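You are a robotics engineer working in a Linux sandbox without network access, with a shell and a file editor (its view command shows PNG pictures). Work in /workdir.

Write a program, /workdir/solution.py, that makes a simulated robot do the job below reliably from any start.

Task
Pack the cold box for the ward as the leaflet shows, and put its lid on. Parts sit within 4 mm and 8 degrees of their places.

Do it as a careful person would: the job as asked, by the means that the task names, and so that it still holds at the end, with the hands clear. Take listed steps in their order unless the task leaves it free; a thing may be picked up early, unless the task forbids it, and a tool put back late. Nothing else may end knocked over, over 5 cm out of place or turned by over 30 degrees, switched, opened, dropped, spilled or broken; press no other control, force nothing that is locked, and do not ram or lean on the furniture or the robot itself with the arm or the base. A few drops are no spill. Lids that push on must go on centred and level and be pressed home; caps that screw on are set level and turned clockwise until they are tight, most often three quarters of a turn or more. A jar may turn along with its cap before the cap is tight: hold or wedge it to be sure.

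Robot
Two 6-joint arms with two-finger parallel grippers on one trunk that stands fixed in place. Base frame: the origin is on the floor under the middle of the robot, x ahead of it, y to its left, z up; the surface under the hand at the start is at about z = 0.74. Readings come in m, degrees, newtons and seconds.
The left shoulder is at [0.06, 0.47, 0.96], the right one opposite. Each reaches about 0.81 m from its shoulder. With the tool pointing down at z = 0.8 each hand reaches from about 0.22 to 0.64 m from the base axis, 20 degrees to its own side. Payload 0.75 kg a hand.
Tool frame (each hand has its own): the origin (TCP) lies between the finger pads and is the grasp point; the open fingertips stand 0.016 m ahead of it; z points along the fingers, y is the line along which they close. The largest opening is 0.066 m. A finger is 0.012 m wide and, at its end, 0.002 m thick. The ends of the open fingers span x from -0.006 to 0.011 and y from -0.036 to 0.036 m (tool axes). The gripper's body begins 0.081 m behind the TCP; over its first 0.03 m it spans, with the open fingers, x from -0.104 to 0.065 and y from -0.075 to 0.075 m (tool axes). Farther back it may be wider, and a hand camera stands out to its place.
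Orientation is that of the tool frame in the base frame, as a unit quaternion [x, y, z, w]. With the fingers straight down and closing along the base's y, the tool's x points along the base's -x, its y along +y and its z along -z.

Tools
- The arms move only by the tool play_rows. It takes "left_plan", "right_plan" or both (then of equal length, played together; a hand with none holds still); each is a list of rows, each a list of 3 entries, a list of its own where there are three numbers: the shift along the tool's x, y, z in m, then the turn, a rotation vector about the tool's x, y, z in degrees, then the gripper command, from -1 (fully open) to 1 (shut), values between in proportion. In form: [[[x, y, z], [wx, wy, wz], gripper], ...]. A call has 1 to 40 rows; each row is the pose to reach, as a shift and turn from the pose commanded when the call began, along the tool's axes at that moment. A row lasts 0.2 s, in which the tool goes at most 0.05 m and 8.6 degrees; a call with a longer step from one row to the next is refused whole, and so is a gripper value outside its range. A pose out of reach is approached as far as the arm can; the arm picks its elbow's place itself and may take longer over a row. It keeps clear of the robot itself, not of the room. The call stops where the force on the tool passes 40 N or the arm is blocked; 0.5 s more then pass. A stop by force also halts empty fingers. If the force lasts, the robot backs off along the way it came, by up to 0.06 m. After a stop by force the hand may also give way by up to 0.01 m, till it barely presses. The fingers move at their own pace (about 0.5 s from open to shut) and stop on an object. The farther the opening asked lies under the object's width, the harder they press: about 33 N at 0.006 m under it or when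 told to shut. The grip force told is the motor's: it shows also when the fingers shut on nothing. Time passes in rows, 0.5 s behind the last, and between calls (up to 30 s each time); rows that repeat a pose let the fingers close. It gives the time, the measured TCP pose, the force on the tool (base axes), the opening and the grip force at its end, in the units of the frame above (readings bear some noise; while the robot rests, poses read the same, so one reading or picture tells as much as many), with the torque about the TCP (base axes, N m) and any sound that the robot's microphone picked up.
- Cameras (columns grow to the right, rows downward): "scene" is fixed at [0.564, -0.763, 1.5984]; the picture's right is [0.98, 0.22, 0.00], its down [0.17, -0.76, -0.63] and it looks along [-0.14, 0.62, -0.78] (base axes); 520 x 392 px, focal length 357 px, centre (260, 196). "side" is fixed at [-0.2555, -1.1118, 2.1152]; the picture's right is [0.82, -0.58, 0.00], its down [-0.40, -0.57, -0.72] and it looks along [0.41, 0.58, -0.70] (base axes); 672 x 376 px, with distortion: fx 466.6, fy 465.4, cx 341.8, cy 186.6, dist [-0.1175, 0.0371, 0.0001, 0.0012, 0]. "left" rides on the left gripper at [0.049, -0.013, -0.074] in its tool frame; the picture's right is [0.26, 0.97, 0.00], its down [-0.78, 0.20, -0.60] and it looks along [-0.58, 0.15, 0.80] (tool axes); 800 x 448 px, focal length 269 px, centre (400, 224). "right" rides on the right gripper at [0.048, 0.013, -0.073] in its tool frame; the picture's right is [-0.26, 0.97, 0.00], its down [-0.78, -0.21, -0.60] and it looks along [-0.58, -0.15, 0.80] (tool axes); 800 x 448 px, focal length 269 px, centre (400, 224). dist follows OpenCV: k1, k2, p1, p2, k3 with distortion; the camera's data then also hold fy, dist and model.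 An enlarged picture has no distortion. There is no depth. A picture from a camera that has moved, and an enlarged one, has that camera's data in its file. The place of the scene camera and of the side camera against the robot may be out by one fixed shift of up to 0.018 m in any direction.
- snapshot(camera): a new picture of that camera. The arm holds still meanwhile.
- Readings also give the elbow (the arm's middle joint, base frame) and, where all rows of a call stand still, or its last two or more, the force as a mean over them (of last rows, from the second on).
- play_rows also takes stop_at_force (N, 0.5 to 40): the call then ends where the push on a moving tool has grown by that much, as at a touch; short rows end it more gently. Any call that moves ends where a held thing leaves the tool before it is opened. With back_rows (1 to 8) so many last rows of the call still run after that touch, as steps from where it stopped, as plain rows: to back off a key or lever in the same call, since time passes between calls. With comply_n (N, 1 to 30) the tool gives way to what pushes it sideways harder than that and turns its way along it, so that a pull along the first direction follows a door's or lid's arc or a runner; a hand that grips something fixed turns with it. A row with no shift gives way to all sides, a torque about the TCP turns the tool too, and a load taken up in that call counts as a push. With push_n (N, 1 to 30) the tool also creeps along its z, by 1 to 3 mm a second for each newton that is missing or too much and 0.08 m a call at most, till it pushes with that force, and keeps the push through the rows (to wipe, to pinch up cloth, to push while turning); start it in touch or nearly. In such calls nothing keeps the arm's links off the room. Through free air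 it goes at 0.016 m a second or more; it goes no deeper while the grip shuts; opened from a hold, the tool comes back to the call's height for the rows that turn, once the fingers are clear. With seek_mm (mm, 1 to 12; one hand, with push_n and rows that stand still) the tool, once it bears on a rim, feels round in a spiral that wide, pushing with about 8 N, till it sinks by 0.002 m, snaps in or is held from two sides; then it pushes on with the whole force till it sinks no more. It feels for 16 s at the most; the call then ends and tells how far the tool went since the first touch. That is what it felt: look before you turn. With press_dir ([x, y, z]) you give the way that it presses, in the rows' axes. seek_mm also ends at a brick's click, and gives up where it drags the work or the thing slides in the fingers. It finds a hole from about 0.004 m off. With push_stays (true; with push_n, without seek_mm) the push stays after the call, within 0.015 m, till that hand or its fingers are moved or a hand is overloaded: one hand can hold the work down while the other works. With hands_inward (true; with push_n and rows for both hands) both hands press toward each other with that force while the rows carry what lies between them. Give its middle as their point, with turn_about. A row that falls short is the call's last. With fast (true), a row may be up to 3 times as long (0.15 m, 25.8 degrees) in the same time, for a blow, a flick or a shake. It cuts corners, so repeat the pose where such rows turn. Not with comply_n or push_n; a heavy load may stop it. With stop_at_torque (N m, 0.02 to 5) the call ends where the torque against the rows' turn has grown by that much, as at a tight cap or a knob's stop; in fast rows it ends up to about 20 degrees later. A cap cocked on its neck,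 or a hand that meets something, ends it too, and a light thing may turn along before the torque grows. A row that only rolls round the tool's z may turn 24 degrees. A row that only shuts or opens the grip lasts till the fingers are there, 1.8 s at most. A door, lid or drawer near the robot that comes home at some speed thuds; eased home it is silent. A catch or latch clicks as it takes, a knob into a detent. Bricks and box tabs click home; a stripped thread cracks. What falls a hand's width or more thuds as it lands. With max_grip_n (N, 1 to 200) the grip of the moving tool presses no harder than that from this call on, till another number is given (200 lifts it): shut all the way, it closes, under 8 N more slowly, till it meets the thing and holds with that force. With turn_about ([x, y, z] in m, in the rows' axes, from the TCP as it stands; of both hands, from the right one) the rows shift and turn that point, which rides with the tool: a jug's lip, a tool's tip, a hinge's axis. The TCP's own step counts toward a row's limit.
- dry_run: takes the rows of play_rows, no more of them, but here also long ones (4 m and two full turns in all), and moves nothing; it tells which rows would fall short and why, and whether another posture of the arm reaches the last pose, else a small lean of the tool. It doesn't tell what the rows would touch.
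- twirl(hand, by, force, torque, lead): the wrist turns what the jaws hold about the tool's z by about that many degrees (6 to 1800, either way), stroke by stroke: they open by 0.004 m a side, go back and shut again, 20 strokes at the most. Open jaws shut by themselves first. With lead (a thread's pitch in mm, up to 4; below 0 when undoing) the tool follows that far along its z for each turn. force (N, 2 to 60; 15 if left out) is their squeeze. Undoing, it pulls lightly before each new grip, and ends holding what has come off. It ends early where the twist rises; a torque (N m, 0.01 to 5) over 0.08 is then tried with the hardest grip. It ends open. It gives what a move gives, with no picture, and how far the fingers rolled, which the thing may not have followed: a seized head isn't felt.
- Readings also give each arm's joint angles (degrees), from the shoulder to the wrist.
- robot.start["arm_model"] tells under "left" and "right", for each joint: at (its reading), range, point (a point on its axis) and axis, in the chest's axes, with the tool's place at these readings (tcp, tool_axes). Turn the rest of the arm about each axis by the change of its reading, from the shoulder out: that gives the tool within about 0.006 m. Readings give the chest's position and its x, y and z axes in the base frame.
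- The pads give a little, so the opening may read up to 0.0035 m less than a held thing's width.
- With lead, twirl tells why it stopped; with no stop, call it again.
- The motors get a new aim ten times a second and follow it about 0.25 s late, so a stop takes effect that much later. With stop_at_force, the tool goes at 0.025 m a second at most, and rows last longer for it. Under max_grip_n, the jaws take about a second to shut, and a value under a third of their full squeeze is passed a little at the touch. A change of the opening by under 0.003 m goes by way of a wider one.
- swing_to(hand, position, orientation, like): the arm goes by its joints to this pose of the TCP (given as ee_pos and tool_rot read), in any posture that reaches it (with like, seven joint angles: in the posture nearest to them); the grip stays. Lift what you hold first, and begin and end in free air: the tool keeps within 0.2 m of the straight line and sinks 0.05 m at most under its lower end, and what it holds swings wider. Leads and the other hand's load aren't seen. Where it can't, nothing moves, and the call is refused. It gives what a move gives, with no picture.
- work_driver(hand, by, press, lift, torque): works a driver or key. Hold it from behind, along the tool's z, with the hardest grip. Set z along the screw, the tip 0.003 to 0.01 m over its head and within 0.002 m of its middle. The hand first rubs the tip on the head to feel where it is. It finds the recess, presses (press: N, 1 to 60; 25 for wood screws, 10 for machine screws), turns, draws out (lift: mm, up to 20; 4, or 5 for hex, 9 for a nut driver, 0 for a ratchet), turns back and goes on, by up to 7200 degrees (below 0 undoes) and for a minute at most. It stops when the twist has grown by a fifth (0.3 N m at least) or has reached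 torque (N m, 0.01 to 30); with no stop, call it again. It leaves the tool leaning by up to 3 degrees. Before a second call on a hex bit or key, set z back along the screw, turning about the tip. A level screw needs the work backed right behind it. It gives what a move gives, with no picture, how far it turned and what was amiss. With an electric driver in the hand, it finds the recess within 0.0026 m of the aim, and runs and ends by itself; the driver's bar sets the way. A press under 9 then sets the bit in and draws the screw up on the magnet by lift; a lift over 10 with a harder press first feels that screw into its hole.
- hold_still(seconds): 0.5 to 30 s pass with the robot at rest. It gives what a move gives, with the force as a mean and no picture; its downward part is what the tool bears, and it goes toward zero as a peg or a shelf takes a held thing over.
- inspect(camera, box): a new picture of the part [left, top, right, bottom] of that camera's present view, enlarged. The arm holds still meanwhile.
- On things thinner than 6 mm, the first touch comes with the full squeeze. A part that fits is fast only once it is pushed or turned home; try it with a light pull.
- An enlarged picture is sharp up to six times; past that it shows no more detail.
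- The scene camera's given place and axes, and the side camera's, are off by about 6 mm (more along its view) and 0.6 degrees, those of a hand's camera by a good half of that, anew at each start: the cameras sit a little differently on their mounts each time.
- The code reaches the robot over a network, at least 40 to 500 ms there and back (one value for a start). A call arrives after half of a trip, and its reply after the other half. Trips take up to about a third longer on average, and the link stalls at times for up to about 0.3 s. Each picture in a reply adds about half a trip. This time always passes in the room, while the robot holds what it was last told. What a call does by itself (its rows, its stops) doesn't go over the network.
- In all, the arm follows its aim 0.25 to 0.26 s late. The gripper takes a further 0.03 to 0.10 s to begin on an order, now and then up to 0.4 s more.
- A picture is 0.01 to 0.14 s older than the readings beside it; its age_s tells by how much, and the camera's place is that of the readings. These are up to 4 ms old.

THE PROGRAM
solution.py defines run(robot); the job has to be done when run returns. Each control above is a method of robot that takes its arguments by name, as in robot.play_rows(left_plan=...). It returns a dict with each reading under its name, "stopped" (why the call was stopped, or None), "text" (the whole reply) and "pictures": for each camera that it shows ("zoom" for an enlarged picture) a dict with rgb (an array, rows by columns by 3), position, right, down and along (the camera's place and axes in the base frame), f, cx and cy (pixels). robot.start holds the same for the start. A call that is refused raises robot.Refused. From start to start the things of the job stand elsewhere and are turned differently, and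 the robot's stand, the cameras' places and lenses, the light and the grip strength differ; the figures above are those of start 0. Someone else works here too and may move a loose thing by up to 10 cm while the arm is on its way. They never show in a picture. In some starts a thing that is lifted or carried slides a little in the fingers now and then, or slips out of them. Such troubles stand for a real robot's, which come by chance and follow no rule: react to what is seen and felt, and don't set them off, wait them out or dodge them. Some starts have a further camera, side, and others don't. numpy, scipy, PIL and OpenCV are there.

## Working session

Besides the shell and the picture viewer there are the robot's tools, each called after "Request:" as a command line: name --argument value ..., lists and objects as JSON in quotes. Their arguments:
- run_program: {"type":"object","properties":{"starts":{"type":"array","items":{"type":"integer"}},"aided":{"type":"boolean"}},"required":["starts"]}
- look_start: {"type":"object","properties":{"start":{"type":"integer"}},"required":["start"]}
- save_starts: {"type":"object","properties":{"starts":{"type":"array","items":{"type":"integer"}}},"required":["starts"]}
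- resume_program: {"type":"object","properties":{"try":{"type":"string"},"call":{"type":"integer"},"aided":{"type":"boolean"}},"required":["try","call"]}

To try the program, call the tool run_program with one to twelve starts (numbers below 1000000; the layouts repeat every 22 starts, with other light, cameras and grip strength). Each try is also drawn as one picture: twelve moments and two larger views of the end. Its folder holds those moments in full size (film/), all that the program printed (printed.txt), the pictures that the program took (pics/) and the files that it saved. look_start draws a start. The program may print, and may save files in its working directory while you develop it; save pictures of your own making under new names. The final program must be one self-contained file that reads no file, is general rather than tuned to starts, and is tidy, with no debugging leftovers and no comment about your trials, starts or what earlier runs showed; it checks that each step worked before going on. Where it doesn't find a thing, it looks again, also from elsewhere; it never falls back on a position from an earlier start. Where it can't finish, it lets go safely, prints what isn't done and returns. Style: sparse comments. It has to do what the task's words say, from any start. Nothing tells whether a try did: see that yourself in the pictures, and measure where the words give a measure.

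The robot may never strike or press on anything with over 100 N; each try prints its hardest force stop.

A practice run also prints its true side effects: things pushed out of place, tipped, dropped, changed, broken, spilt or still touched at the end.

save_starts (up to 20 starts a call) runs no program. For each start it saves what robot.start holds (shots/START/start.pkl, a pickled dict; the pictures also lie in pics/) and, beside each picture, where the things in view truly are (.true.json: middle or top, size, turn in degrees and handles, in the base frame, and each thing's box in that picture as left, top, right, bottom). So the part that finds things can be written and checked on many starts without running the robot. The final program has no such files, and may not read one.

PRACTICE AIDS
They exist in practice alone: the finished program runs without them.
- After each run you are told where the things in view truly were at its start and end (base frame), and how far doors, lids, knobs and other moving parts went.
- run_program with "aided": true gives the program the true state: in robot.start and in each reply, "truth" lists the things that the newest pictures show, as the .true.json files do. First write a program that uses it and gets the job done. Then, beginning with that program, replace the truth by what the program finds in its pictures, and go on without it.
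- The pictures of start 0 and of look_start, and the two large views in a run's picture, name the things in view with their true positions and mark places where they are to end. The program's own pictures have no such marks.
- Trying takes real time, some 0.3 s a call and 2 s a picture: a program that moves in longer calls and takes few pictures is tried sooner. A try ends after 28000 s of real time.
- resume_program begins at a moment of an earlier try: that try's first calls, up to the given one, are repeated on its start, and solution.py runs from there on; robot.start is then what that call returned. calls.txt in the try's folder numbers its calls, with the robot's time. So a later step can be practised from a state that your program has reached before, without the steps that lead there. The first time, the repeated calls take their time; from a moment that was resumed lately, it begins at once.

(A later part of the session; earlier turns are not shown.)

```bash
cd /workdir && ls && wc -l src/*.py && cat mk.sh mkfinal.sh && ls runs | tail -15
```

```text
debug.txt
dev
exp
mk.sh
mkfinal.sh
pics
runs
shots
solution.py
src
start0
tools
view
   186 src/a_geom.py
   257 src/b_vision.py
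   258 src/c_parts.py
   354 src/d_arm.py
   256 src/e_scene.py
   370 src/f_plan.py
   503 src/g_job.py
  2184 total
#!/bin/sh
cd /workdir && cat src/*.py dev/rec.py > solution.py && python3 -c "import solution"
#!/bin/sh
cd /workdir && cat src/*.py | grep -v 'if DEBUG: DEBUG' > solution.py && python3 -c "import solution"
031_start331
031_start349
031_start353
032_start312
032_start314
032_start316
032_start317
032_start318
032_start319
032_start320
032_start321
032_start322
032_start323
032_start324
032_start325
```

```bash
cd /workdir && cat src/a_geom.py src/b_*.py
```

```text
"""Packs the cold box as its leaflet shows: cool packs, insert, vials, logger, lid."""
import contextlib
import functools
import itertools

import cv2
import numpy as np
from scipy.spatial import ConvexHull
from scipy.spatial.transform import Rotation

TABLE = 0.74
UP = np.array([0.0, 0.0, 1.0])
norm = np.linalg.norm


# ---------------------------------------------------------------- geometry

def pose(p=(0, 0, 0), R=None):
    T = np.eye(4)
    T[:3, 3] = p
    if R is not None:
        T[:3, :3] = R
    return T


def rot(axis, deg):
    c, s = np.cos(np.radians(deg)), np.sin(np.radians(deg))
    i, j = {"x": (1, 2), "y": (2, 0), "z": (0, 1)}[axis]
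    T = np.zeros(np.shape(deg) + (4, 4)) + np.eye(4)
    T[..., i, i] = T[..., j, j] = c
    T[..., j, i], T[..., i, j] = s, -s
    return T


def at(x, y, z, yaw=0.0):
    return pose((x, y, z)) @ rot("z", yaw)


def inv(T):
    return pose(-T[:3, :3].T @ T[:3, 3], T[:3, :3].T)


def xf(T, P):
    if T.ndim > 2:
        return np.asarray(P) @ T[..., :3, :3].swapaxes(-1, -2) + T[..., None, :3, 3]
    return np.asarray(P) @ T[:3, :3].T + T[:3, 3]


def expm(w):
    return cv2.Rodrigues(np.asarray(w, float))[0]


def logm(R):
    return Rotation.from_matrix(R).as_rotvec()


def shifted(T, d):
    T = T.copy()
    T[..., :3, 3] += d
    return T


def raised(T, dz):
    return shifted(T, np.multiply.outer(dz, UP))


def backed(T, d):
    return shifted(T, -d * T[..., :3, 2])


def blend(A, B, t):
    return pose(A[:3, 3] + t * (B[:3, 3] - A[:3, 3]), expm(t * logm(B[:3, :3] @ A[:3, :3].T)) @ A[:3, :3])


def gap(A, B):
    """Distance in m and angle in degrees between two poses."""
    return norm(A[:3, 3] - B[:3, 3]), np.degrees(norm(logm(A[:3, :3] @ B[:3, :3].T)))


def yaw_of(T):
    return np.degrees(np.arctan2(T[1, 0] - T[0, 1], T[0, 0] + T[1, 1]))


def tilt_of(T):
    return np.degrees(np.arccos(np.clip(T[..., 2, 2], -1, 1)))


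def wrap(deg):
    return (deg + 180) % 360 - 180


def unit(v):
    return v / np.maximum(norm(v, axis=-1, keepdims=True), 1e-12)


def turned(T, point, a, b):
    """A pose turned about one of its own points, so that its direction a comes to lie along b."""
    a = T[:3, :3] @ a
    R = expm(unit(np.cross(a, b)) * np.arccos(np.clip(a @ b, -1, 1))) @ T[:3, :3]
    return pose(xf(T, point) - R @ point, R)


def turned_over(T, length):
    """A part's frame with its ends exchanged and, if it lies, the same side up."""
    return T @ pose((0, 0, length)) @ rot("x" if abs(T[2, 0]) > abs(T[2, 1]) else "y", 180)


def ring(r, z, n=40, x=0.0, y=0.0):
    a = np.arange(n) * 2 * np.pi / n
    return np.stack([x + r * np.cos(a), y + r * np.sin(a), np.full(n, z)], 1)


def rounded(hx, hy, r, z, x=0.0, y=0.0, n=5):
    out = []
    for k, (sx, sy) in enumerate([(1, 1), (-1, 1), (-1, -1), (1, -1)]):
        a = np.radians(90 * k + np.linspace(0, 90, n))
        out.append(np.stack([x + sx * (hx - r) + r * np.cos(a), y + sy * (hy - r) + r * np.sin(a), np.full(n, z)], 1))
    return np.vstack(out)


def subdivided(P, step=0.02):
    """A closed curve with further points on its long sides, and the side that each point lies on."""
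    sides = np.roll(P, -1, 0) - P
    pieces = 1 + (norm(sides, axis=1) / step).astype(int)
    k = np.repeat(np.arange(len(P)), pieces)
    return P[k] + ((np.arange(len(k)) - (np.cumsum(pieces) - pieces)[k]) / pieces[k])[:, None] * sides[k], k


def corners(lo, hi):
    return np.array(list(itertools.product(*zip(lo, hi))), float)


def filleted(hx, hy, z0, z1, r, fillet):
    layers = []
    for a in np.radians([0, 30, 60, 90]):
        inset, rise = fillet * (1 - np.sin(a)), fillet * (1 - np.cos(a))
        layers += [rounded(hx - inset, hy - inset, max(r - inset, 1e-5), z) for z in (z0 + rise, z1 - rise)]
    return np.vstack(layers)


def planes(P):
    """Half-spaces n.x + d <= 0 of the convex hull of the points."""
    return np.unique(ConvexHull(P).equations.round(6), axis=0)


def prism(hx, hy, z0, z1, r=0.0, x=0.0, y=0.0, n=5):
    return np.vstack([rounded(hx, hy, max(r, 1e-5), z, x, y, n) for z in (z0, z1)])


def drum(r, z0, z1):
    return np.vstack([ring(r, z0), ring(r, z1)])


def lattice(C, counts):
    """Points on the faces of a solid with eight corners."""
    t = np.stack(np.meshgrid(*[np.linspace(0, 1, n) for n in counts], indexing="ij"), -1).reshape(-1, 3)
    t = t[((t == 0) | (t == 1)).any(1)]
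    return np.where(corners((0, 0, 0), (1, 1, 1)) > 0, t[:, None], 1 - t[:, None]).prod(2) @ C


def distance(P, slabs):
    """Signed distance from points to upright slabs (hx, hy, z0, z1, corner radius, x, y)."""
    hx, hy, z0, z1, r, x, y = slabs.T
    dx, dy = np.abs(P[:, :1] - x) - hx + r, np.abs(P[:, 1:2] - y) - hy + r
    dz = np.maximum(z0 - P[:, 2:], P[:, 2:] - z1)
    flat = np.hypot(np.maximum(dx, 0), np.maximum(dy, 0)) + np.minimum(np.maximum(dx, dy), 0) - r
    return (np.hypot(np.maximum(flat, 0), np.maximum(dz, 0)) + np.minimum(np.maximum(flat, dz), 0)).min(1)


def moved(T, solids, grow=0.0):
    M = inv(T)
    return [S @ M - [0, 0, 0, grow] for S in solids]


def hidden(eye, P, solids, skip=0.0015):
    """Whether the sight line from the eye to each point passes through a solid."""
    out = np.zeros(len(P), bool)
    D = P - eye
    end = 1 - skip / norm(D, axis=1)
    for S in solids:
        a, b = S[:, :3] @ eye + S[:, 3], D @ S[:, :3].T
        t = -a / np.where(np.abs(b) < 1e-12, 1e-12, b)
        enter = np.maximum(np.where(b < 0, t, 0).max(1), 0)
        leave = np.minimum(np.where(b >= 0, t, 1).min(1), end)
        out |= enter < leave
    return out


# ---------------------------------------------------------------- pictures

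# Each colour is a stretch in the plane of log(R/G) and log(B/G), with its width.
COLOURS = {
    "blue": ((-0.12, 0.29), (-0.62, 0.52), 0.065),
    "cyan": ((-0.30, 0.10), (-0.72, 0.22), 0.035),
    "board": ((-0.19, 0.15), (-0.33, 0.21), 0.035),
    "yellow": ((0.1, -0.48), (0.26, -2.2), 0.09),
    "pale yellow": ((0.075, -0.23), (0.12, -0.45), 0.05),
    "orange": ((0.27, -0.28), (0.67, -1.05), 0.11),
    "grey": ((-0.02, 0.02), (0.05, -0.04), 0.07),
}
BRIGHT = ("cyan", "yellow", "orange")
SHADES = {"foam": (0.0, 0.8), "dark": (0.0, 0.58), "black": (0.0, 0.42), "white": (0.55, 9.0)}


def chroma(rgb):
    L = np.log(rgb + 6.0)
    return L[..., 0] - L[..., 1], L[..., 2] - L[..., 1]


def white_point(rgb):
    """Tint and brightness of the light grey surfaces in a picture."""
    x = rgb[::4, ::4].reshape(-1, 3).astype(np.float32)
    c = np.stack(chroma(x), 1)
    grey = (x.max(1) > 90) & (np.abs(c).max(1) < 0.25)
    ok = grey & (x.max(1) < 245)
    if ok.sum() < 50:
        return np.array([0.0, -0.05, 150.0])
    return np.append(np.median(c[ok], 0), max(np.median(x[ok, 1]), 0.78 * np.percentile(x[grey, 1], 85)))


class View:
    def __init__(self, pic, T=None, white=None, blockers=()):
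        self.rgb = np.asarray(pic["rgb"], np.float32)
        self.f, self.c = pic["f"], np.array([pic["cx"], pic["cy"]]) - 0.5
        self.T = camera_pose(pic) if T is None else T
        self.white = white_point(self.rgb) if white is None else white
        self.blockers = list(blockers)
        self.size = np.array(self.rgb.shape[1::-1])
        self.smooth = cv2.GaussianBlur(self.rgb, (0, 0), 0.7)
        self.maps = {}

    @property
    def eye(self):
        return self.T[:3, 3]

    def project(self, P):
        Q = (np.asarray(P) - self.eye) @ self.T[:3, :3]
        return self.c + self.f * Q[..., :2] / np.maximum(Q[..., 2:], 1e-3)

    def depth(self, P):
        return (np.asarray(P) - self.eye) @ self.T[:3, 2]

    def rays(self, uv):
        d = (np.asarray(uv, float) - self.c) / self.f
        return np.concatenate([d, np.ones_like(d[..., :1])], -1) @ self.T[:3, :3].T

    def on_plane(self, uv, z):
        d = self.rays(uv)
        return self.eye + d * (z - self.eye[2]) / np.minimum(d[..., 2:], -1e-3)

    def inside(self, P, margin=3):
        uv = self.project(P)
        return (self.depth(P) > 0.02) & ((uv > margin) & (uv < self.size - 1 - margin)).all(-1)

    def sees(self, P, others=()):
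        return self.inside(P) & ~hidden(self.eye, P, self.blockers + list(others))

    def likeness(self, rgb, name):
        """How much pixels look like one of the colours named, allowing for channels that are burnt out."""
        out = [self.nearness(rgb, n) for n in name.split("|")]
        out += [self.nearness(rgb * (1 + np.clip(rgb - 225, 0, 25) / 80), n) for n in name.split("|") if n in BRIGHT]
        if name == "cyan":
            out.append(self.nearness(rgb, "glossy cyan") * (rgb[..., 2] > 225))
        return np.max(out, 0)

    def nearness(self, rgb, name):
        u, v = chroma(rgb)
        if name == "glossy cyan":
            u, v = u - self.white[0], v - self.white[1]
            return np.clip((-u - 1.6 * v - 0.035 - 2 / (rgb[..., 1] + 6)) / 0.06, 0, 1) * (v > -0.06) * (u < -0.08)
        a, b, width = COLOURS.get(name, COLOURS["grey"])
        u, v, du, dv = u - self.white[0] - a[0], v - self.white[1] - a[1], b[0] - a[0], b[1] - a[1]
        t = np.clip((u * du + v * dv) / (du * du + dv * dv), 0, 1)
        light = rgb.max(-1) / self.white[2]
        if name in SHADES:
            width = width + 3.0 / (rgb[..., 1] + 6)
        p = np.exp(-((u - t * du) ** 2 + (v - t * dv) ** 2) / (2 * width ** 2))
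        lo, hi = SHADES.get(name, (0.2, 9.0))
        return p * np.clip((light - lo) / 0.1 + 1, 0, 1) * np.clip((hi - light) / 0.1, 0, 1)

    def colour(self, name):
        if name not in self.maps:
            self.maps[name] = self.likeness(self.smooth, name).astype(np.float32)
        return self.maps[name]

    def share(self, name, P, least=0.3):
        """The share of the points at which the picture has this colour."""
        return (sample(self.colour(name), self.project(P)) > least).mean()


def camera_pose(pic):
    U, _, V = np.linalg.svd(np.stack([pic["right"], pic["down"], pic["along"]], 1))
    return pose(pic["position"], U @ V)


def sample(image, uv):
    uv = np.asarray(uv, np.float32)
    flat = uv.reshape(-1, uv.shape[-2], 2)
    out = cv2.remap(image, flat, None, cv2.INTER_LINEAR, borderMode=cv2.BORDER_REPLICATE)
    return out.reshape(uv.shape[:-1] + image.shape[2:])


# ---------------------------------------------------------------- fitting shapes to edges

class Edge:
    """The outline of a convex part, or a closed curve on a face (counter-clockwise about its normal)."""

    def __init__(self, points, inner, outer=None, normal=None, line=False, shade=0, extra=False, keep=None, glossy=False):
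        self.points, self.inner, self.outer = np.asarray(points, float), inner, outer
        self.normal = None if normal is None else np.broadcast_to(np.asarray(normal, float), self.points.shape)
        self.line, self.shade, self.extra, self.keep, self.glossy = line, shade, extra, keep, glossy

    def samples(self, view, T, spacing):
        """Points in the part's frame, their pixels and the outward normals in the picture."""
        order = np.arange(len(self.points))
        if self.normal is None:
            order = order[view.depth(xf(T, self.points)) > 0.005]
            if len(order) < 3:
                return np.zeros((0, 3)), np.zeros((0, 2)), np.zeros((0, 2))
            pixels = view.project(xf(T, self.points[order])).astype(np.float32)
            order = order[cv2.convexHull(pixels, returnPoints=False).ravel()[::-1]]
        A, source = subdivided(self.points[order])
        W, after = xf(T, A), np.roll(np.arange(len(A)), -1)
        uv, front = view.project(W), view.depth(W) > 0.005
        shown = np.clip(uv, 0, view.size)
        run = np.concatenate([[0], np.cumsum(norm(shown[after] - shown, axis=1) * (front & front[after]))])
        count = int(np.clip(run[-1] / spacing, 12, 220))
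        s = (np.arange(count) + 0.5) * run[-1] / count
        k = np.clip(np.searchsorted(run, s) - 1, 0, len(A) - 1)
        P = A[k] + ((s - run[k]) / np.maximum(run[k + 1] - run[k], 1e-9))[:, None] * (A[after[k]] - A[k])
        d, sight = unit(uv[after[k]] - uv[k]), unit(xf(inv(T), view.eye) - P)
        ok = front[k] & front[after[k]] & (self.keep is None or self.keep(P, sight))
        if self.normal is not None:
            ok &= (sight * self.normal[source[k]]).sum(1) > 0.15
        return P[ok], view.project(xf(T, P[ok])), np.stack([-d[ok, 1], d[ok, 0]], 1)


class Shape:
    def __init__(self, edges, solids, centre):
        self.edges, self.solids, self.centre = edges, solids, np.asarray(centre, float)


def find_steps(view, edge, uv, n, reach):
    """Offset along each normal at which the picture shows this edge, how clearly, and whether its colour spills over."""
    s = np.arange(-reach - 4, reach + 5.0)
    far = sample(view.smooth, uv[:, None] + np.arange(-reach - 4, reach + 15.0)[:, None] * n[:, None])
    C, spill = far[:, :len(s)], np.zeros(len(uv), bool)
    u, v = chroma(C)
    if edge.line:
        peak = cv2.GaussianBlur((C[..., 0] + C[..., 1]) / 2 - C[..., 2], (0, 0), 1.2, sigmaY=1e-3)[:, 3:-3]
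        strength = np.maximum(peak[:, 1:-1], 0)
        score = np.clip(strength / 30, 0, 1) * np.clip((view.white[1] - v[:, 4:-4]) / 0.3, 0, 1)
    else:
        peak = norm(C[:, 4:-2] - C[:, 2:-4], axis=2)
        strength = peak[:, 1:-1]
        like = view.likeness(far if edge.glossy else C, edge.inner)
        score = 1.0
        if edge.glossy:
            gain = np.cumsum(1.4 * like - 0.4, 1)
            ahead = np.max([gain[:, 6 + k:len(s) - 2 + k] for k in range(13)], 0) - gain[:, 6:len(s) - 2]
            score, spill, like = np.exp(-ahead / 1.5), like[:, reach + 7:reach + 10].mean(1) > 0.5, like[:, :len(s)]
        score = score * np.maximum(like[:, 2:-6], like[:, 1:-7])
        if edge.outer:
            score = score * view.likeness(C[:, 7:-1], edge.outer)
        elif not edge.shade:
            score = score * (1 - 0.9 * np.minimum(like[:, 8:], like[:, 6:-2]))
        if edge.shade:
            grey = C.mean(2)
            score = score * np.clip(edge.shade * (grey[:, 2:-6] - grey[:, 6:-2]) / (0.1 * grey[:, 4:-4] + 4), 0, 1)
        else:
            score = score * np.sqrt(np.clip(strength / (0.25 * C[:, 4:-4].mean(2) + 8), 0, 1))
        if edge.inner not in SHADES:
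            strength = strength * np.hypot(u[:, 5:-3] - u[:, 3:-5], v[:, 5:-3] - v[:, 3:-5])
    a, b, c = peak[:, :-2], peak[:, 1:-1], peak[:, 2:]
    score = score * ((b >= a) & (b > c))
    rank = score * np.sqrt(strength) * np.exp(-0.5 * (s[4:-4] / (0.9 * reach)) ** 2)
    i, j = np.arange(len(uv)), rank.argmax(1)
    a, b, c = a[i, j], b[i, j], c[i, j]
    return s[4 + j] + np.clip(0.5 * (a - c) / np.minimum(a - 2 * b + c, -1e-6), -1, 1), score[i, j], spill


def measure(view, shape, T, reach, others=(), spacing=4):
    """Visible edge points of a shape, where the picture shows them, their normals and weights."""
    solids = moved(T, shape.solids, -0.0017) + list(others)
    out = []
    for edge in shape.edges:
        P, uv, n = edge.samples(view, T, spacing)
        ok = view.sees(xf(T, P), solids)
        if ok.any():
            P, uv, n = P[ok], uv[ok], n[ok]
            offset, score, spill = find_steps(view, edge, uv, n, reach)
            if edge.glossy and edge.extra:
                score = score * (np.abs(unit(view.eye - xf(T, P)) @ T[:3, 0]) > 0.16)
            ok = (score > 0.2) | spill | (not edge.extra)
            out.append((P[ok], (uv + offset[:, None] * n)[ok], n[ok], 1.0 * (score[ok] > 0.2)))
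    if not out:
        return np.zeros((0, 3)), np.zeros((0, 2)), np.zeros((0, 2)), np.zeros(0)
    return tuple(np.concatenate(x) for x in zip(*out))


class Fit:
    def __init__(self, T, count, total, info):
        self.T, self.count, self.total, self.info = T, count, total, info
        self.share = count / max(total, 1)
        self.merit = count * self.share ** 2

    def good(self, share=0.5, count=25):
        return self.share >= share and self.count >= count


def best_of(fits):
    return max(fits, key=lambda F: F.merit)


def spread(shift, height, tilt, yaw):
    """Information matrix of a pose that is known within so many m and degrees."""
    return np.diag(1 / np.array([shift, shift, height, *np.radians([tilt, tilt, yaw])]) ** 2)


def fit(views, shape, T, info, others=(), doubt=0.008, prior=None):
    """Pose of a shape that suits its edges in the views and a prior belief; T may be off by doubt."""
    prior = T if prior is None else prior
    widest = max(doubt * v.f / max(v.depth(xf(T, shape.centre)), 0.05) for v in views)
    for reach in [r for r in (40, 27, 18, 12, 8) if r < 1.25 * widest] + [5, 3, 3]:
        found = [(v,) + measure(v, shape, T, reach, others) for v in views]
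        for _ in range(4):
            centre = xf(T, shape.centre)
            e = np.concatenate([centre - xf(prior, shape.centre), logm(T[:3, :3] @ prior[:3, :3].T)])
            H, g, count, total = info.copy(), -info @ e, 0, 0
            for view, P, target, n, w in found:
                W = xf(T, P)
                uv = view.project(W)
                r = (n * (target - uv)).sum(1)
                dz = -(n * (uv - view.c)).sum(1, keepdims=True)
                G = np.hstack([n * view.f, dz]) @ view.T[:3, :3].T / view.depth(W)[:, None]
                J = np.hstack([G, np.cross(W - centre, G)])
                k = w / (1 + (r / (0.3 * reach)) ** 2) ** 2 / (0.5 * reach) ** 2
                H, g = H + (J.T * k) @ J, g + J.T @ (k * r)
                count, total = count + int(((np.abs(r) < 1.3) & (w > 0)).sum()), total + len(r)
            d = np.linalg.solve(H, g)
            R = expm(d[3:]) @ T[:3, :3]
            T = pose(centre + d[:3] - R @ shape.centre, R)
    return Fit(T, count, total, H - info)
```

```bash
cd /workdir && cat src/c_parts.py src/d_arm.py | cut -c1-135 | head -400
```

```text
# ---------------------------------------------------------------- the hand and the parts

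DOWN = rot("y", 180)
PAD_X = 0.002
TIPS = np.array([(-0.0045, 0, 0.015), (0.0095, 0, 0.015)])
BODY = [corners((-0.033, -0.077, -0.102), (0.033, 0.077, -0.074)),
        corners((0.03, -0.036, -0.115), (0.067, 0.036, -0.066)),
        corners((-0.104, -0.026, -0.138), (-0.033, 0.026, -0.092)),
        corners((-0.036, -0.036, -0.24), (0.036, 0.036, -0.1))]
BODY_POINTS = np.vstack([lattice(C, n) for C, n in zip(BODY, [(4, 9, 2), (3, 4, 3), (4, 3, 3), (3, 3, 5)])])
HAND_BALLS = ([(0, 0, -0.01), (0, 0, -0.15), (0.045, 0, -0.09), (-0.078, 0, -0.115)]
              + [(0, y, z) for y in (-0.05, 0, 0.05) for z in (-0.05, -0.09)])
WEDGE = np.array([p for x0, x1 in ((-0.021, -0.001), (0.018, 0.0086)) for y0, y1 in ((0.003, -0.0008), (0.0235, 0.0006))
                  for p in ((x0, y0, -0.037), (x1, y1, 0.0145))])
KNUCKLE = corners((-0.027, 0.003, -0.078), (0.022, 0.0265, -0.036))
LUMP = np.array([(0.018 + x, y, z - 0.049) for x, z, _ in ring(0.0115, 0, 8) for y in (0.004, 0.0265)])
FINGER_POINTS = np.vstack([lattice(WEDGE, (4, 2, 9)), TIPS, TIPS - (0, 0, 0.004), lattice(KNUCKLE, (4, 3, 3)), LUMP])


def both_fingers(P, opening):
    return [(P + [0, opening / 2, 0]) * [1, side, 1] for side in (1, -1)]


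HAND_CORNERS = np.vstack(BODY[:3] + both_fingers(TIPS, 0.066))


def finger_solids(opening):
    return [planes(P) for C in (WEDGE, KNUCKLE, LUMP) for P in both_fingers(C, opening)]


def hand_points(opening):
    return np.vstack(both_fingers(FINGER_POINTS, opening) + [BODY_POINTS])


def fingertips(opening):
    edges = [Edge(P, "black", keep=lambda P, _: P[:, 2] > -0.012) for P in both_fingers(np.array(
        [(x, y, 0.014) for x in (-0.00095, 0.0086) for y in (-0.00075, 0.00045)]
        + [(-0.0124, 0.0022, -0.02), (0.0141, 0.0022, -0.02), (-0.015, 0.0161, -0.02), (0.0151, 0.0161, -0.02)]), opening)]
    return Shape(edges, [], (0, 0, 0))


class Kind(Shape):
    """A part's looks and bulk, and how it is held. Its frame has the origin in the middle of its foot."""

    def __init__(self, name, count, edges, slabs, markers, paint, turns, spots, lowest, pitches, lying=()):
        self.slabs = np.array([s + (0.0,) * (7 - len(s)) for s in slabs])
        outlines = [prism(*s, n=3) for s in self.slabs]
        self.points = np.unique(np.vstack(outlines).round(4), axis=0)
        self.foot = self.points[self.points[:, 2] == 0]
        self.height, self.radius = self.points[:, 2].max(), norm(self.points[:, :2], axis=1).max()
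        self.skin = np.vstack([lattice(corners(P.min(0), P.max(0)), 2 + (np.ptp(P, axis=0) / 0.02).astype(int))
                               for P in outlines])
        super().__init__(edges, [planes(P) for P in outlines], (0, 0, 0.7 * self.height))
        self.name, self.count, self.markers, self.paint, self.turns = name, count, markers.split(), paint, turns
        self.rests = [np.eye(4)] + [at(0, 0, z) @ rot(axis, angle) @ at(0, 0, -self.height / 2) for z, axis, angle in lying]
        self.widths = np.array([width for _, width in spots])
        self.pitches, self.round = np.asarray(pitches, float), len(spots) > 16
        G = np.array([T for T, _ in spots])[:, None] @ DOWN @ rot("y", -self.pitches) @ pose((-PAD_X, 0, -0.005))
        from_below = np.interp(np.abs(self.pitches), (105, 112, 127, 135), (0, 0.02, 0.023, 0.029))
        lift = np.maximum(lowest - xf(G, TIPS)[..., 2].min(-1), 0) - from_below
        way = np.where(np.abs(self.pitches[:, None]) < 40, G[..., :3, 2], UP)
        self.grasps = shifted(G, way * lift[..., None] / way[..., 2:])
        usable = [[distance(xf(g, hand_points(w + 0.012)), self.slabs).min() > 0.001 for g in row]
                  for row, w in zip(self.grasps, self.widths)]
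        self.effort = np.where(usable, (G[..., 2, 1] / 0.09) ** 2, np.inf)

    def levelled(self, T):
        """The nearest pose in which the part rests on level ground."""
        up = T[2, :3]
        down = unit(up * [1, 1, 0]) if self.turns > 2 and abs(up[2]) < 0.7 else np.sign(up) * (np.abs(up) == np.abs(up).max())
        return turned(T, self.centre, down, UP)

    def squared(self, hold, point):
        """A pose in the hand after the pads have centred the part at this point of it."""
        across = hold[1, :3]
        hold = turned(hold, point, unit(across * [1, 1, 0] if self.round else np.rint(across * [1, 1, 0])), np.array([0.0, 1, 0]))
        return shifted(hold, xf(hold, point) * [0, -1, 0])


def around(z, width, step):
    return [(at(0, 0, z, a), width) for a in range(0, 360, step)]


def outward(n=40):
    return ring(1.0, 0.0, n)


TILTS, ALL_TILTS = np.arange(-52.5, 53, 7.5), np.arange(-135, 136, 7.5)
RIM, FLOOR, RIBS, FOAM, SOCKET, PLUG = 0.1, 0.016, 0.068, 0.0298, 0.022, 0.008
HOLES, SLOT = [(0.03, 0.03), (-0.03, 0.03), (-0.03, -0.03)], (0.03, -0.03)
SHELL = np.vstack([subdivided(rounded(0.106, 0.076, 0.014, z))[0] for z in (0, RIM)])
PACK_BODY = filleted(0.0098, 0.057, 0, 0.0566, 0.005, 0.0046)
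LOGGER_BODY = filleted(0.015, 0.006, 0, 0.06, 0.0029, 0.0022)
FOAM_BODY = prism(0.0625, 0.0585, 0, FOAM, 0.0078)
POST = np.vstack([drum(0.0079, FOAM, 0.0705), ring(0.0064, 0.072)])
PACK_CAP = np.vstack([drum(0.0084, 0.0566, 0.0715), ring(0.0074, 0.0725)])
VIAL_CAP = np.vstack([drum(0.011, 0.055, 0.0573), ring(0.0103, 0.058)])
HANDLE = np.vstack([prism(0.0358, 0.0083, 0.0435, 0.0455), prism(0.0353, 0.0078, 0.045, 0.046),
                    prism(0.0342, 0.0065, 0.0222, 0.04)])


def clear_of_label(P, sight):
    """Seen along its wall, the edge of the label would pass for the wall's foot."""
    return (P[:, 2] > 0.002) | (P[:, 1] > -0.07) | (np.abs(sight[:, 1]) > 0.3)


def insert_edges(faint):
    return ([Edge(rounded(0.01924, 0.0086, 0.0024, 0.03, *SLOT), "yellow", None, UP, line=True),
             Edge(FOAM_BODY, "foam", extra=faint), Edge(POST, "white", "foam", extra=faint)]
            + [Edge(ring(0.016, FOAM, 40, *xy), "foam", "foam", UP, shade=-1, extra=faint) for xy in HOLES])


BOX = Kind(
    "cold box", 1,
    [Edge(SHELL, "blue", keep=clear_of_label), Edge(rounded(0.0921, 0.0622, 0.0002, RIM)[::-1], "blue", "grey", UP)],
    [(0.008, 0.062, 0, RIM, 0, x, 0) for x in (-0.098, 0.098)] + [(0.092, 0.008, 0, RIM, 0, 0, y) for y in (-0.068, 0.068)]
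    + [(0.008, 0.008, 0, RIM, 0.008, x, y) for x in (-0.096, 0.096) for y in (-0.066, 0.066)] + [(0.09, 0.06, 0, FLOOR)],
    "blue", [(SHELL, 1), (rounded(0.092, 0.062, 0.001, RIM), 0)], 2,
    [(at(x, y, 0.086, a), 0.016) for x in (-0.04, 0, 0.04) for y in (-0.068, 0.068) for a in (0, 180)]
    + [(at(x, 0, 0.086, a), 0.016) for x in (-0.098, 0.098) for a in (90, 270)], 0.076, np.arange(-30, 31, 7.5))
PACK = Kind(
    "cool pack", 2,
    [Edge(PACK_BODY, "glossy cyan", keep=lambda P, _: P[:, 2] > 0.045, glossy=True),
     Edge(PACK_BODY, "glossy cyan", keep=lambda P, _: P[:, 2] <= 0.045, glossy=True, extra=True),
     Edge(PACK_CAP, "grey", "glossy cyan|board", extra=True)]
    + [Edge(PACK_CAP, "grey", "grey", shade=s, extra=True) for s in (1, -1)],
    [(0.0099, 0.057, 0, 0.0566, 0.005), (0.0084, 0.0084, 0.0566, 0.074, 0.0084)],
    "cyan", [(PACK_BODY, 1), (PACK_CAP, 0)], 2, around(0.066, 0.0168, 15), 0.0585, np.arange(-105, 106, 7.5),
    [(0.01, "y", 90), (0.057, "x", 90)])
INSERT = Kind(
    "vial insert", 1, insert_edges(False),
    [(0.0625, 0.0585, 0, FOAM, 0.0078), (0.0079, 0.0079, FOAM, 0.072, 0.0079)],
    "dark foam", [(FOAM_BODY, 1), (POST, 0), (rounded(0.02, 0.012, 0.002, FOAM, 0.03, -0.034), 0)], 1,
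    around(0.057, 0.0158, 15), 0.04, TILTS)
VIAL = Kind(
    "vial", 3,
    [Edge(VIAL_CAP, "orange"), Edge(ring(0.0151, 0.0262), "orange", "grey", outward(), extra=True),
     Edge(ring(0.0151, 0.0363)[::-1], "orange", "grey", outward()[::-1], extra=True)],
    [(0.015, 0.015, 0, 0.042, 0.015), (0.0103, 0.0103, 0.042, 0.058, 0.0103)],
    "orange", [(drum(0.015, 0, 0.026), 0), (drum(0.015, 0.026, 0.036), 1), (drum(0.015, 0.036, 0.042), 0), (VIAL_CAP, 1)], 24,
    around(0.036, 0.03, 15), SOCKET + 0.003, ALL_TILTS, [(0.015, "y", 90)])
LOGGER = Kind(
    "logger", 1, [Edge(LOGGER_BODY, "yellow|pale yellow")], [(0.015, 0.006, 0, 0.06, 0.0029)], "yellow", [(LOGGER_BODY, 1)], 2,
    [(at(0, 0, 0.046, a), 0.03 if a % 180 else 0.012) for a in range(0, 360, 90)], SOCKET + 0.008, ALL_TILTS,
    [(0.006, "x", -90), (0.015, "y", 90)])
LID = Kind(
    "lid", 1,
    [Edge(rounded(0.106, 0.076, 0.014, 0.0222), "white", None, UP, shade=1), Edge(HANDLE, "blue"),
     Edge(prism(0.106, 0.076, 0.0085, 0.0222, 0.014), "grey", "board|blue", extra=True)],
    [(0.106, 0.076, PLUG, 0.0222, 0.014), (0.0342, 0.0065, 0.0222, 0.046), (0.088, 0.058, 0, PLUG)],
    "blue", [(HANDLE, 1)], 2,
    [(T @ rot("x", a), w) for T, w in around(0.035, 0.014, 180) for a in (0, -7, 7, -14, 14)], 0.026, np.arange(-37.5, 38, 7.5))
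PACKED_INSERT = Shape(insert_edges(True), INSERT.solids, INSERT.centre)
KINDS = [BOX, LID, INSERT, PACK, VIAL, LOGGER]
TOPS = {PACK: ("glossy cyan", lattice(corners((-0.004, -0.048, 0.0566), (0.004, 0.048, 0.0566)), (2, 12, 1))),
        VIAL: ("orange", ring(0.007, 0.058, 12)),
        LOGGER: ("yellow", lattice(corners((-0.011, -0.003, 0.06), (0.011, 0.003, 0.06)), (6, 2, 1)))}
DISPLAY = np.array([[[(x, 0, z) for x in np.linspace(-0.008, 0.008, 5)] for z in rows]
                    for rows in ((0.042, 0.051), (0.009, 0.036))])
PRINT = np.array([[[(0, side * y, band + z) for y in np.linspace(0.028, 0.0385, 8)]
                   for side in (1, -1) for z in np.linspace(0, 0.008, 4)] for band in (0.033, 0.0156)])
FACES = {LOGGER: (0.06, np.array([0, 0.006, 0]), DISPLAY), PACK: (0.0566, np.array([0.0098, 0, 0]), PRINT)}


class Part:
    def __init__(self, kind, T):
        self.kind, self.T = kind, T
        self.seat = self.in_box = self.seen = None
        self.misses = np.zeros(kind.effort.shape)

    @property
    def centre(self):
        return xf(self.T, (0, 0, self.kind.height / 2))

    def solids(self, grow=0.0):
        return moved(self.T, self.kind.solids, grow)


# ---------------------------------------------------------------- finding parts

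def in_work_area(P):
    return (P[..., 0] > 0.2) & (P[..., 0] < 0.8) & (np.abs(P[..., 1]) < 0.8)


def open_pixels(view, z, others):
    """Where the picture shows the work area at this height with nothing known in front of it."""
    w, h = view.size // 5
    uv = (np.stack(np.meshgrid(np.arange(w), np.arange(h)), -1).reshape(-1, 2) + 0.5) * view.size / (w, h) - 0.5
    P = view.on_plane(uv, z)
    ok = in_work_area(P)
    ok[ok] = ~hidden(view.eye, P[ok], view.blockers + list(others))
    return cv2.resize(ok.reshape(h, w).astype(np.float32), tuple(view.size), interpolation=cv2.INTER_LINEAR) > 0.9


def match(view, kind, signed, poses):
    """Slides each pose till its painted silhouette covers the kind's colour; gives (score, pose), best first."""
    uv = np.vstack([view.project(xf(T, P)) for T in poses[::2] for P, _ in kind.paint])
    middle, half = (uv.min(0) + uv.max(0)) / 2, min(np.ptp(uv, axis=0).max() / 2, 500)
    k = min(1.0, 20 / half)
    n, slide = int(2 * half * k) + 10, int(0.7 * half * k) + 2
    origin = middle * k - n / 2
    small = cv2.resize(signed, None, fx=k, fy=k, interpolation=cv2.INTER_AREA)
    shift = np.c_[np.eye(2), slide - origin - (k - 1) / 2]
    window = cv2.warpAffine(small, shift, (n + 2 * slide,) * 2)
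    out = []
    for T in poses:
        paint = np.zeros((n, n), np.uint8)
        for P, value in kind.paint[::1 if xf(inv(T), view.eye)[2] > 0.03 else -1]:
            outline = np.clip(view.project(xf(T, P)) * k - origin, -500, 500)
            cv2.fillConvexPoly(paint, cv2.convexHull((outline * 16).astype(np.int32)), value, shift=4)
        template = 2.0 * paint.astype(np.float32) - cv2.dilate(paint, np.ones((7, 7)))
        scores = cv2.matchTemplate(window, template, cv2.TM_CCORR) / max(np.abs(template).sum(), 1)
        _, score, _, place = cv2.minMaxLoc(scores)
        c = xf(T, kind.centre)
        out.append((score, shifted(T, view.on_plane(view.project(c) + (np.array(place) - slide) / k, c[2]) - c)))
    return sorted(out, key=lambda x: -x[0])


def blobs(view, kind, others, z):
    """Patches of a kind's colour that are about its size: where they are, and a map that is positive on them.
    A pack's patch is given a second time, filled out, since glare may whiten much of its face."""
    free = open_pixels(view, z - 0.01, others)
    size = np.prod(np.sort(np.ptp(next(P for P, value in kind.paint if value), axis=0))[1:])
    for marker in kind.markers:
        signed = (2 * view.colour(marker) - 1) * free
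        mask = cv2.morphologyEx((signed > 0).astype(np.uint8), cv2.MORPH_CLOSE, np.ones((3, 3)))
        _, labels, stats, centres = cv2.connectedComponentsWithStats(mask)
        for i in 1 + np.argsort(-stats[1:, 4])[:10]:
            p = view.on_plane(centres[i], z)
            if stats[i, 4] >= 25 and 0.08 < stats[i, 4] * (view.depth(p) / view.f) ** 2 / size < 6:
                yield p, signed
                if kind is PACK:
                    hull = cv2.convexHull(cv2.findNonZero(np.uint8(labels == i)))
                    yield view.on_plane(cv2.minAreaRect(hull)[0], z), cv2.fillConvexPoly(signed.copy(), hull, 1.0)


def spot(view, kind, others=(), level=TABLE + 0.003, tilt=2.5, fallen=False):
    """Fits of the parts of one kind that a picture shows, apart from the solids known; fallen ones may stand on edge."""
    info, found = spread(0.02, 0.002 * tilt, tilt, 10), []
    for p, signed in blobs(view, kind, others, level + kind.height / 2):
        if any(norm(xf(F.T, kind.centre) - p) < kind.radius + 0.02 and (kind is not PACK or F.share > 0.8) for F in found):
            continue
        for _ in range(3 if kind is BOX else 1):
            poses = [at(p[0], p[1], level, yaw) @ rest for rest in kind.rests[:2 + fallen]
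                     for yaw in range(0, 360 // (kind.turns if rest is kind.rests[0] else 1), 15)]
            guesses = match(view, kind, signed, poses)
            p = guesses[0][1][:3, 3]
        tried, fits = [], []
        for score, T in guesses:
            if score > max(0.25, guesses[0][0] - 0.2) and len(tried) < 4 and all(gap(T, U)[1] > 40 for U in tried):
                tried.append(T)
                fits.append(fit([view], kind, T, info, others, 0.003 + 0.15 * kind.radius))
        fits = [F for F in fits if F.good(0.55, 8 + kind.radius * view.f / view.depth(p) / 3)]
        if fits:
            found.append(best_of(fits))
    return found


# ---------------------------------------------------------------- the arms

UPPER, FOREARM, HAND = np.array([0.06, 0.0, 0.3]), 0.3, 0.1998
BEND = np.degrees(np.arctan2(UPPER[0], UPPER[2]))
JOINTS = "zyyzyz"
LONGEST = 0.602
PLATE = (0.157, 0.82)

# What may differ between the read and the true arm: joint zeros, give under load, and the hand's seat.
DOUBTS = np.array([0.7, 1.0, 1.0, 3.0, 3.0, 3.0] + [1.0, 1.0, 1.5, 1.5] + [0.004] * 3 + [0.008] * 3)

# How far a held part may have slid and swung, where the search for it begins, and the trust in what it finds.
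LOAD_DOUBTS = [(0.0008, 0.5, 0.004, [0], 1.0), (0.002, 1.5, 0.007, [0], 0.9), (0.008, 10, 0.014, [0, -12, 12, -27, 27], 0.7)]


class Stuck(Exception):
    pass


class Slipped(Exception):
    pass


def links(shoulder, q):
    """Frames behind each joint, and the tool's."""
    T, out = pose(shoulder), []
    for i, step in enumerate([(0, 0, 0), UPPER, (0, 0, 0), (0, 0, FOREARM), (0, 0, 0), (0, 0, HAND)]):
        T = T @ rot(JOINTS[i], q[..., i])
        out.append(T)
        T = T @ pose(step)
    return out + [T]


def joints(shoulder, T):
    """Joint angles for tool poses, drawn in where they lie too far out, and how far that is."""
    w = T[..., :3, 3] - HAND * T[..., :3, 2] - shoulder
    r, z, a = np.hypot(w[..., 0], w[..., 1]), w[..., 2], norm(UPPER)
    short = np.maximum(r - np.sqrt(np.maximum(LONGEST ** 2 - z * z, 0.01)), 0)
    r = r - short
    e = np.arccos(np.clip((r * r + z * z - a * a - FOREARM ** 2) / (2 * a * FOREARM), -1, 1))
    lean = np.arctan2(r, z) - np.arctan2(FOREARM * np.sin(e), a + FOREARM * np.cos(e))
    turn, lean, e = np.degrees([np.arctan2(w[..., 1], w[..., 0]), lean, e])
    M = rot("y", -lean - e) @ rot("z", -turn) @ T
    wrist = np.degrees([np.arctan2(M[..., 1, 2], M[..., 0, 2]), np.arccos(np.clip(M[..., 2, 2], -1, 1)),
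                        np.arctan2(M[..., 2, 1], -M[..., 2, 0])])
    return np.stack([turn, lean - BEND, e + BEND, *wrist], -1), short


def strain(q, short):
    """How awkward postures are; infinite where they will not do."""
    lean, elbow, roll, pitch, spin = q[..., 1], q[..., 2], np.abs(q[..., 3]), q[..., 4], np.abs(q[..., 5])
    cost = ((np.maximum(55 - elbow, 0) / 18) ** 2 + (np.maximum(42 - pitch, 0) / 14) ** 2 + (roll / 70) ** 2
            + (spin / 200) ** 2 + (np.maximum(spin - 145, 0) / 15) ** 2 + (np.maximum(pitch - 105, 0) / 10) ** 2
            + (np.maximum(lean - 60, 0) / 4) ** 2 + (np.maximum(40 - elbow, 0) / 6) ** 2)
    fine = ((short == 0) & (np.abs(q[..., 0]) < 115) & (lean < 74) & (elbow < 141) & (roll < 130)
            & (pitch > 14) & (pitch < 120) & (spin < 166))
    return np.where(fine, cost, np.inf)


def off_plate(T):
    """How far the hand keeps from the front and top of the robot's own base plate."""
    return norm(np.maximum(xf(T, HAND_CORNERS)[..., ::2] - PLATE, 0), axis=-1).min(-1)


def loads(q):
    """Gravity's lever on shoulder, elbow, forearm and wrist, about 1 at the most."""
    angles = np.radians([q[..., 1] + BEND, q[..., 1] + q[..., 2], q[..., 3], q[..., 4]])
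    (s1, s2, s3, s4), (_, c2, c3, c4) = np.sin(angles), np.cos(angles)
    out = s2 * c4 + c2 * c3 * s4
    return np.stack([0.62 * s1 + 0.42 * s2 + 0.07 * out, 0.9 * s2 + 0.15 * out, -s2 * s3 * s4, s2 * c3 * c4 + c2 * s4], -1)


def ease(n):
    t = np.arange(1, n + 1) / n
    return t * t * (3 - 2 * t)


class Arm:
    def __init__(self, robot, side):
        start = robot.start
        self.robot, self.side, self.sign = robot, side, 1 if side == "left" else -1
        self.shoulder = np.add(start["chest position"], start["arm_model"][side]["point"][1])
        self.errors = np.zeros(len(DOUBTS))
        self.held = self.hold = self.hold_seen = self.pinch = None
        self.read(start)
        self.aperture = self.opening
        self.given_mount = inv(self.nominal(self.q)) @ camera_pose(start["pictures"][side])
        self.mount = self.given_mount
        self.lens = View(start["pictures"][side])
        self.home = self.solve(self.station(0.34, 0.5, 1.02, -90, -10))[0]
        self.play = np.zeros(6)
        self.aim = self.nominal(self.order(self.q, self.play))

    def nominal(self, q):
        return links(self.shoulder, q)[-1]

    def station(self, x, y, z, yaw, pitch):
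        """A tool pose given for the left arm, mirrored for the right."""
        return at(x, y * self.sign, z, yaw * self.sign) @ DOWN @ rot("y", -pitch)

    def body(self, q=None):
        """Centres of balls of about 0.03 m that fill the forearm and the hand."""
        frames = links(self.shoulder, self.q if q is None else q)
        forearm = [(0, 0, z) for z in np.arange(0, FOREARM + 0.01, 0.05)]
        return np.concatenate([xf(frames[2], forearm), xf(frames[-1], HAND_BALLS)], -2)

    def read(self, reply):
        T = pose(reply[self.side + "_ee_pos"], Rotation.from_quat(reply[self.side + "_tool_rot"]).as_matrix())
        self.settle(T)
        self.opening = reply[self.side + "_grip_width"]

    def settle(self, T):
        self.q = joints(self.shoulder, T)[0]
        self.overreach = T[:3, 3] - self.nominal(self.q)[:3, 3]

    def flex(self, q):
        out = self.errors[:6] + 0 * q
        out[..., 1:5] += self.errors[6:10] * loads(q)
        return out

    @property
    def seat(self):
        return pose(self.errors[10:13], expm(self.errors[13:16]))

    def true(self, q):
        return self.nominal(q + self.flex(q)) @ self.seat

    @property
    def tool(self):
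        return shifted(self.true(self.q), self.overreach)

    def solve(self, T):
        """Joint readings at which the tool truly has these poses, and by how much they are out of reach."""
        bent, short = joints(self.shoulder, T @ inv(self.seat))
        return bent - self.flex(bent - self.flex(bent)), short

    def strain(self, T):
        room = off_plate(T)
        return np.where(room < 0.032, np.inf, strain(*self.solve(T)) + (np.maximum(0.055 - room, 0) / 0.015) ** 2)
```

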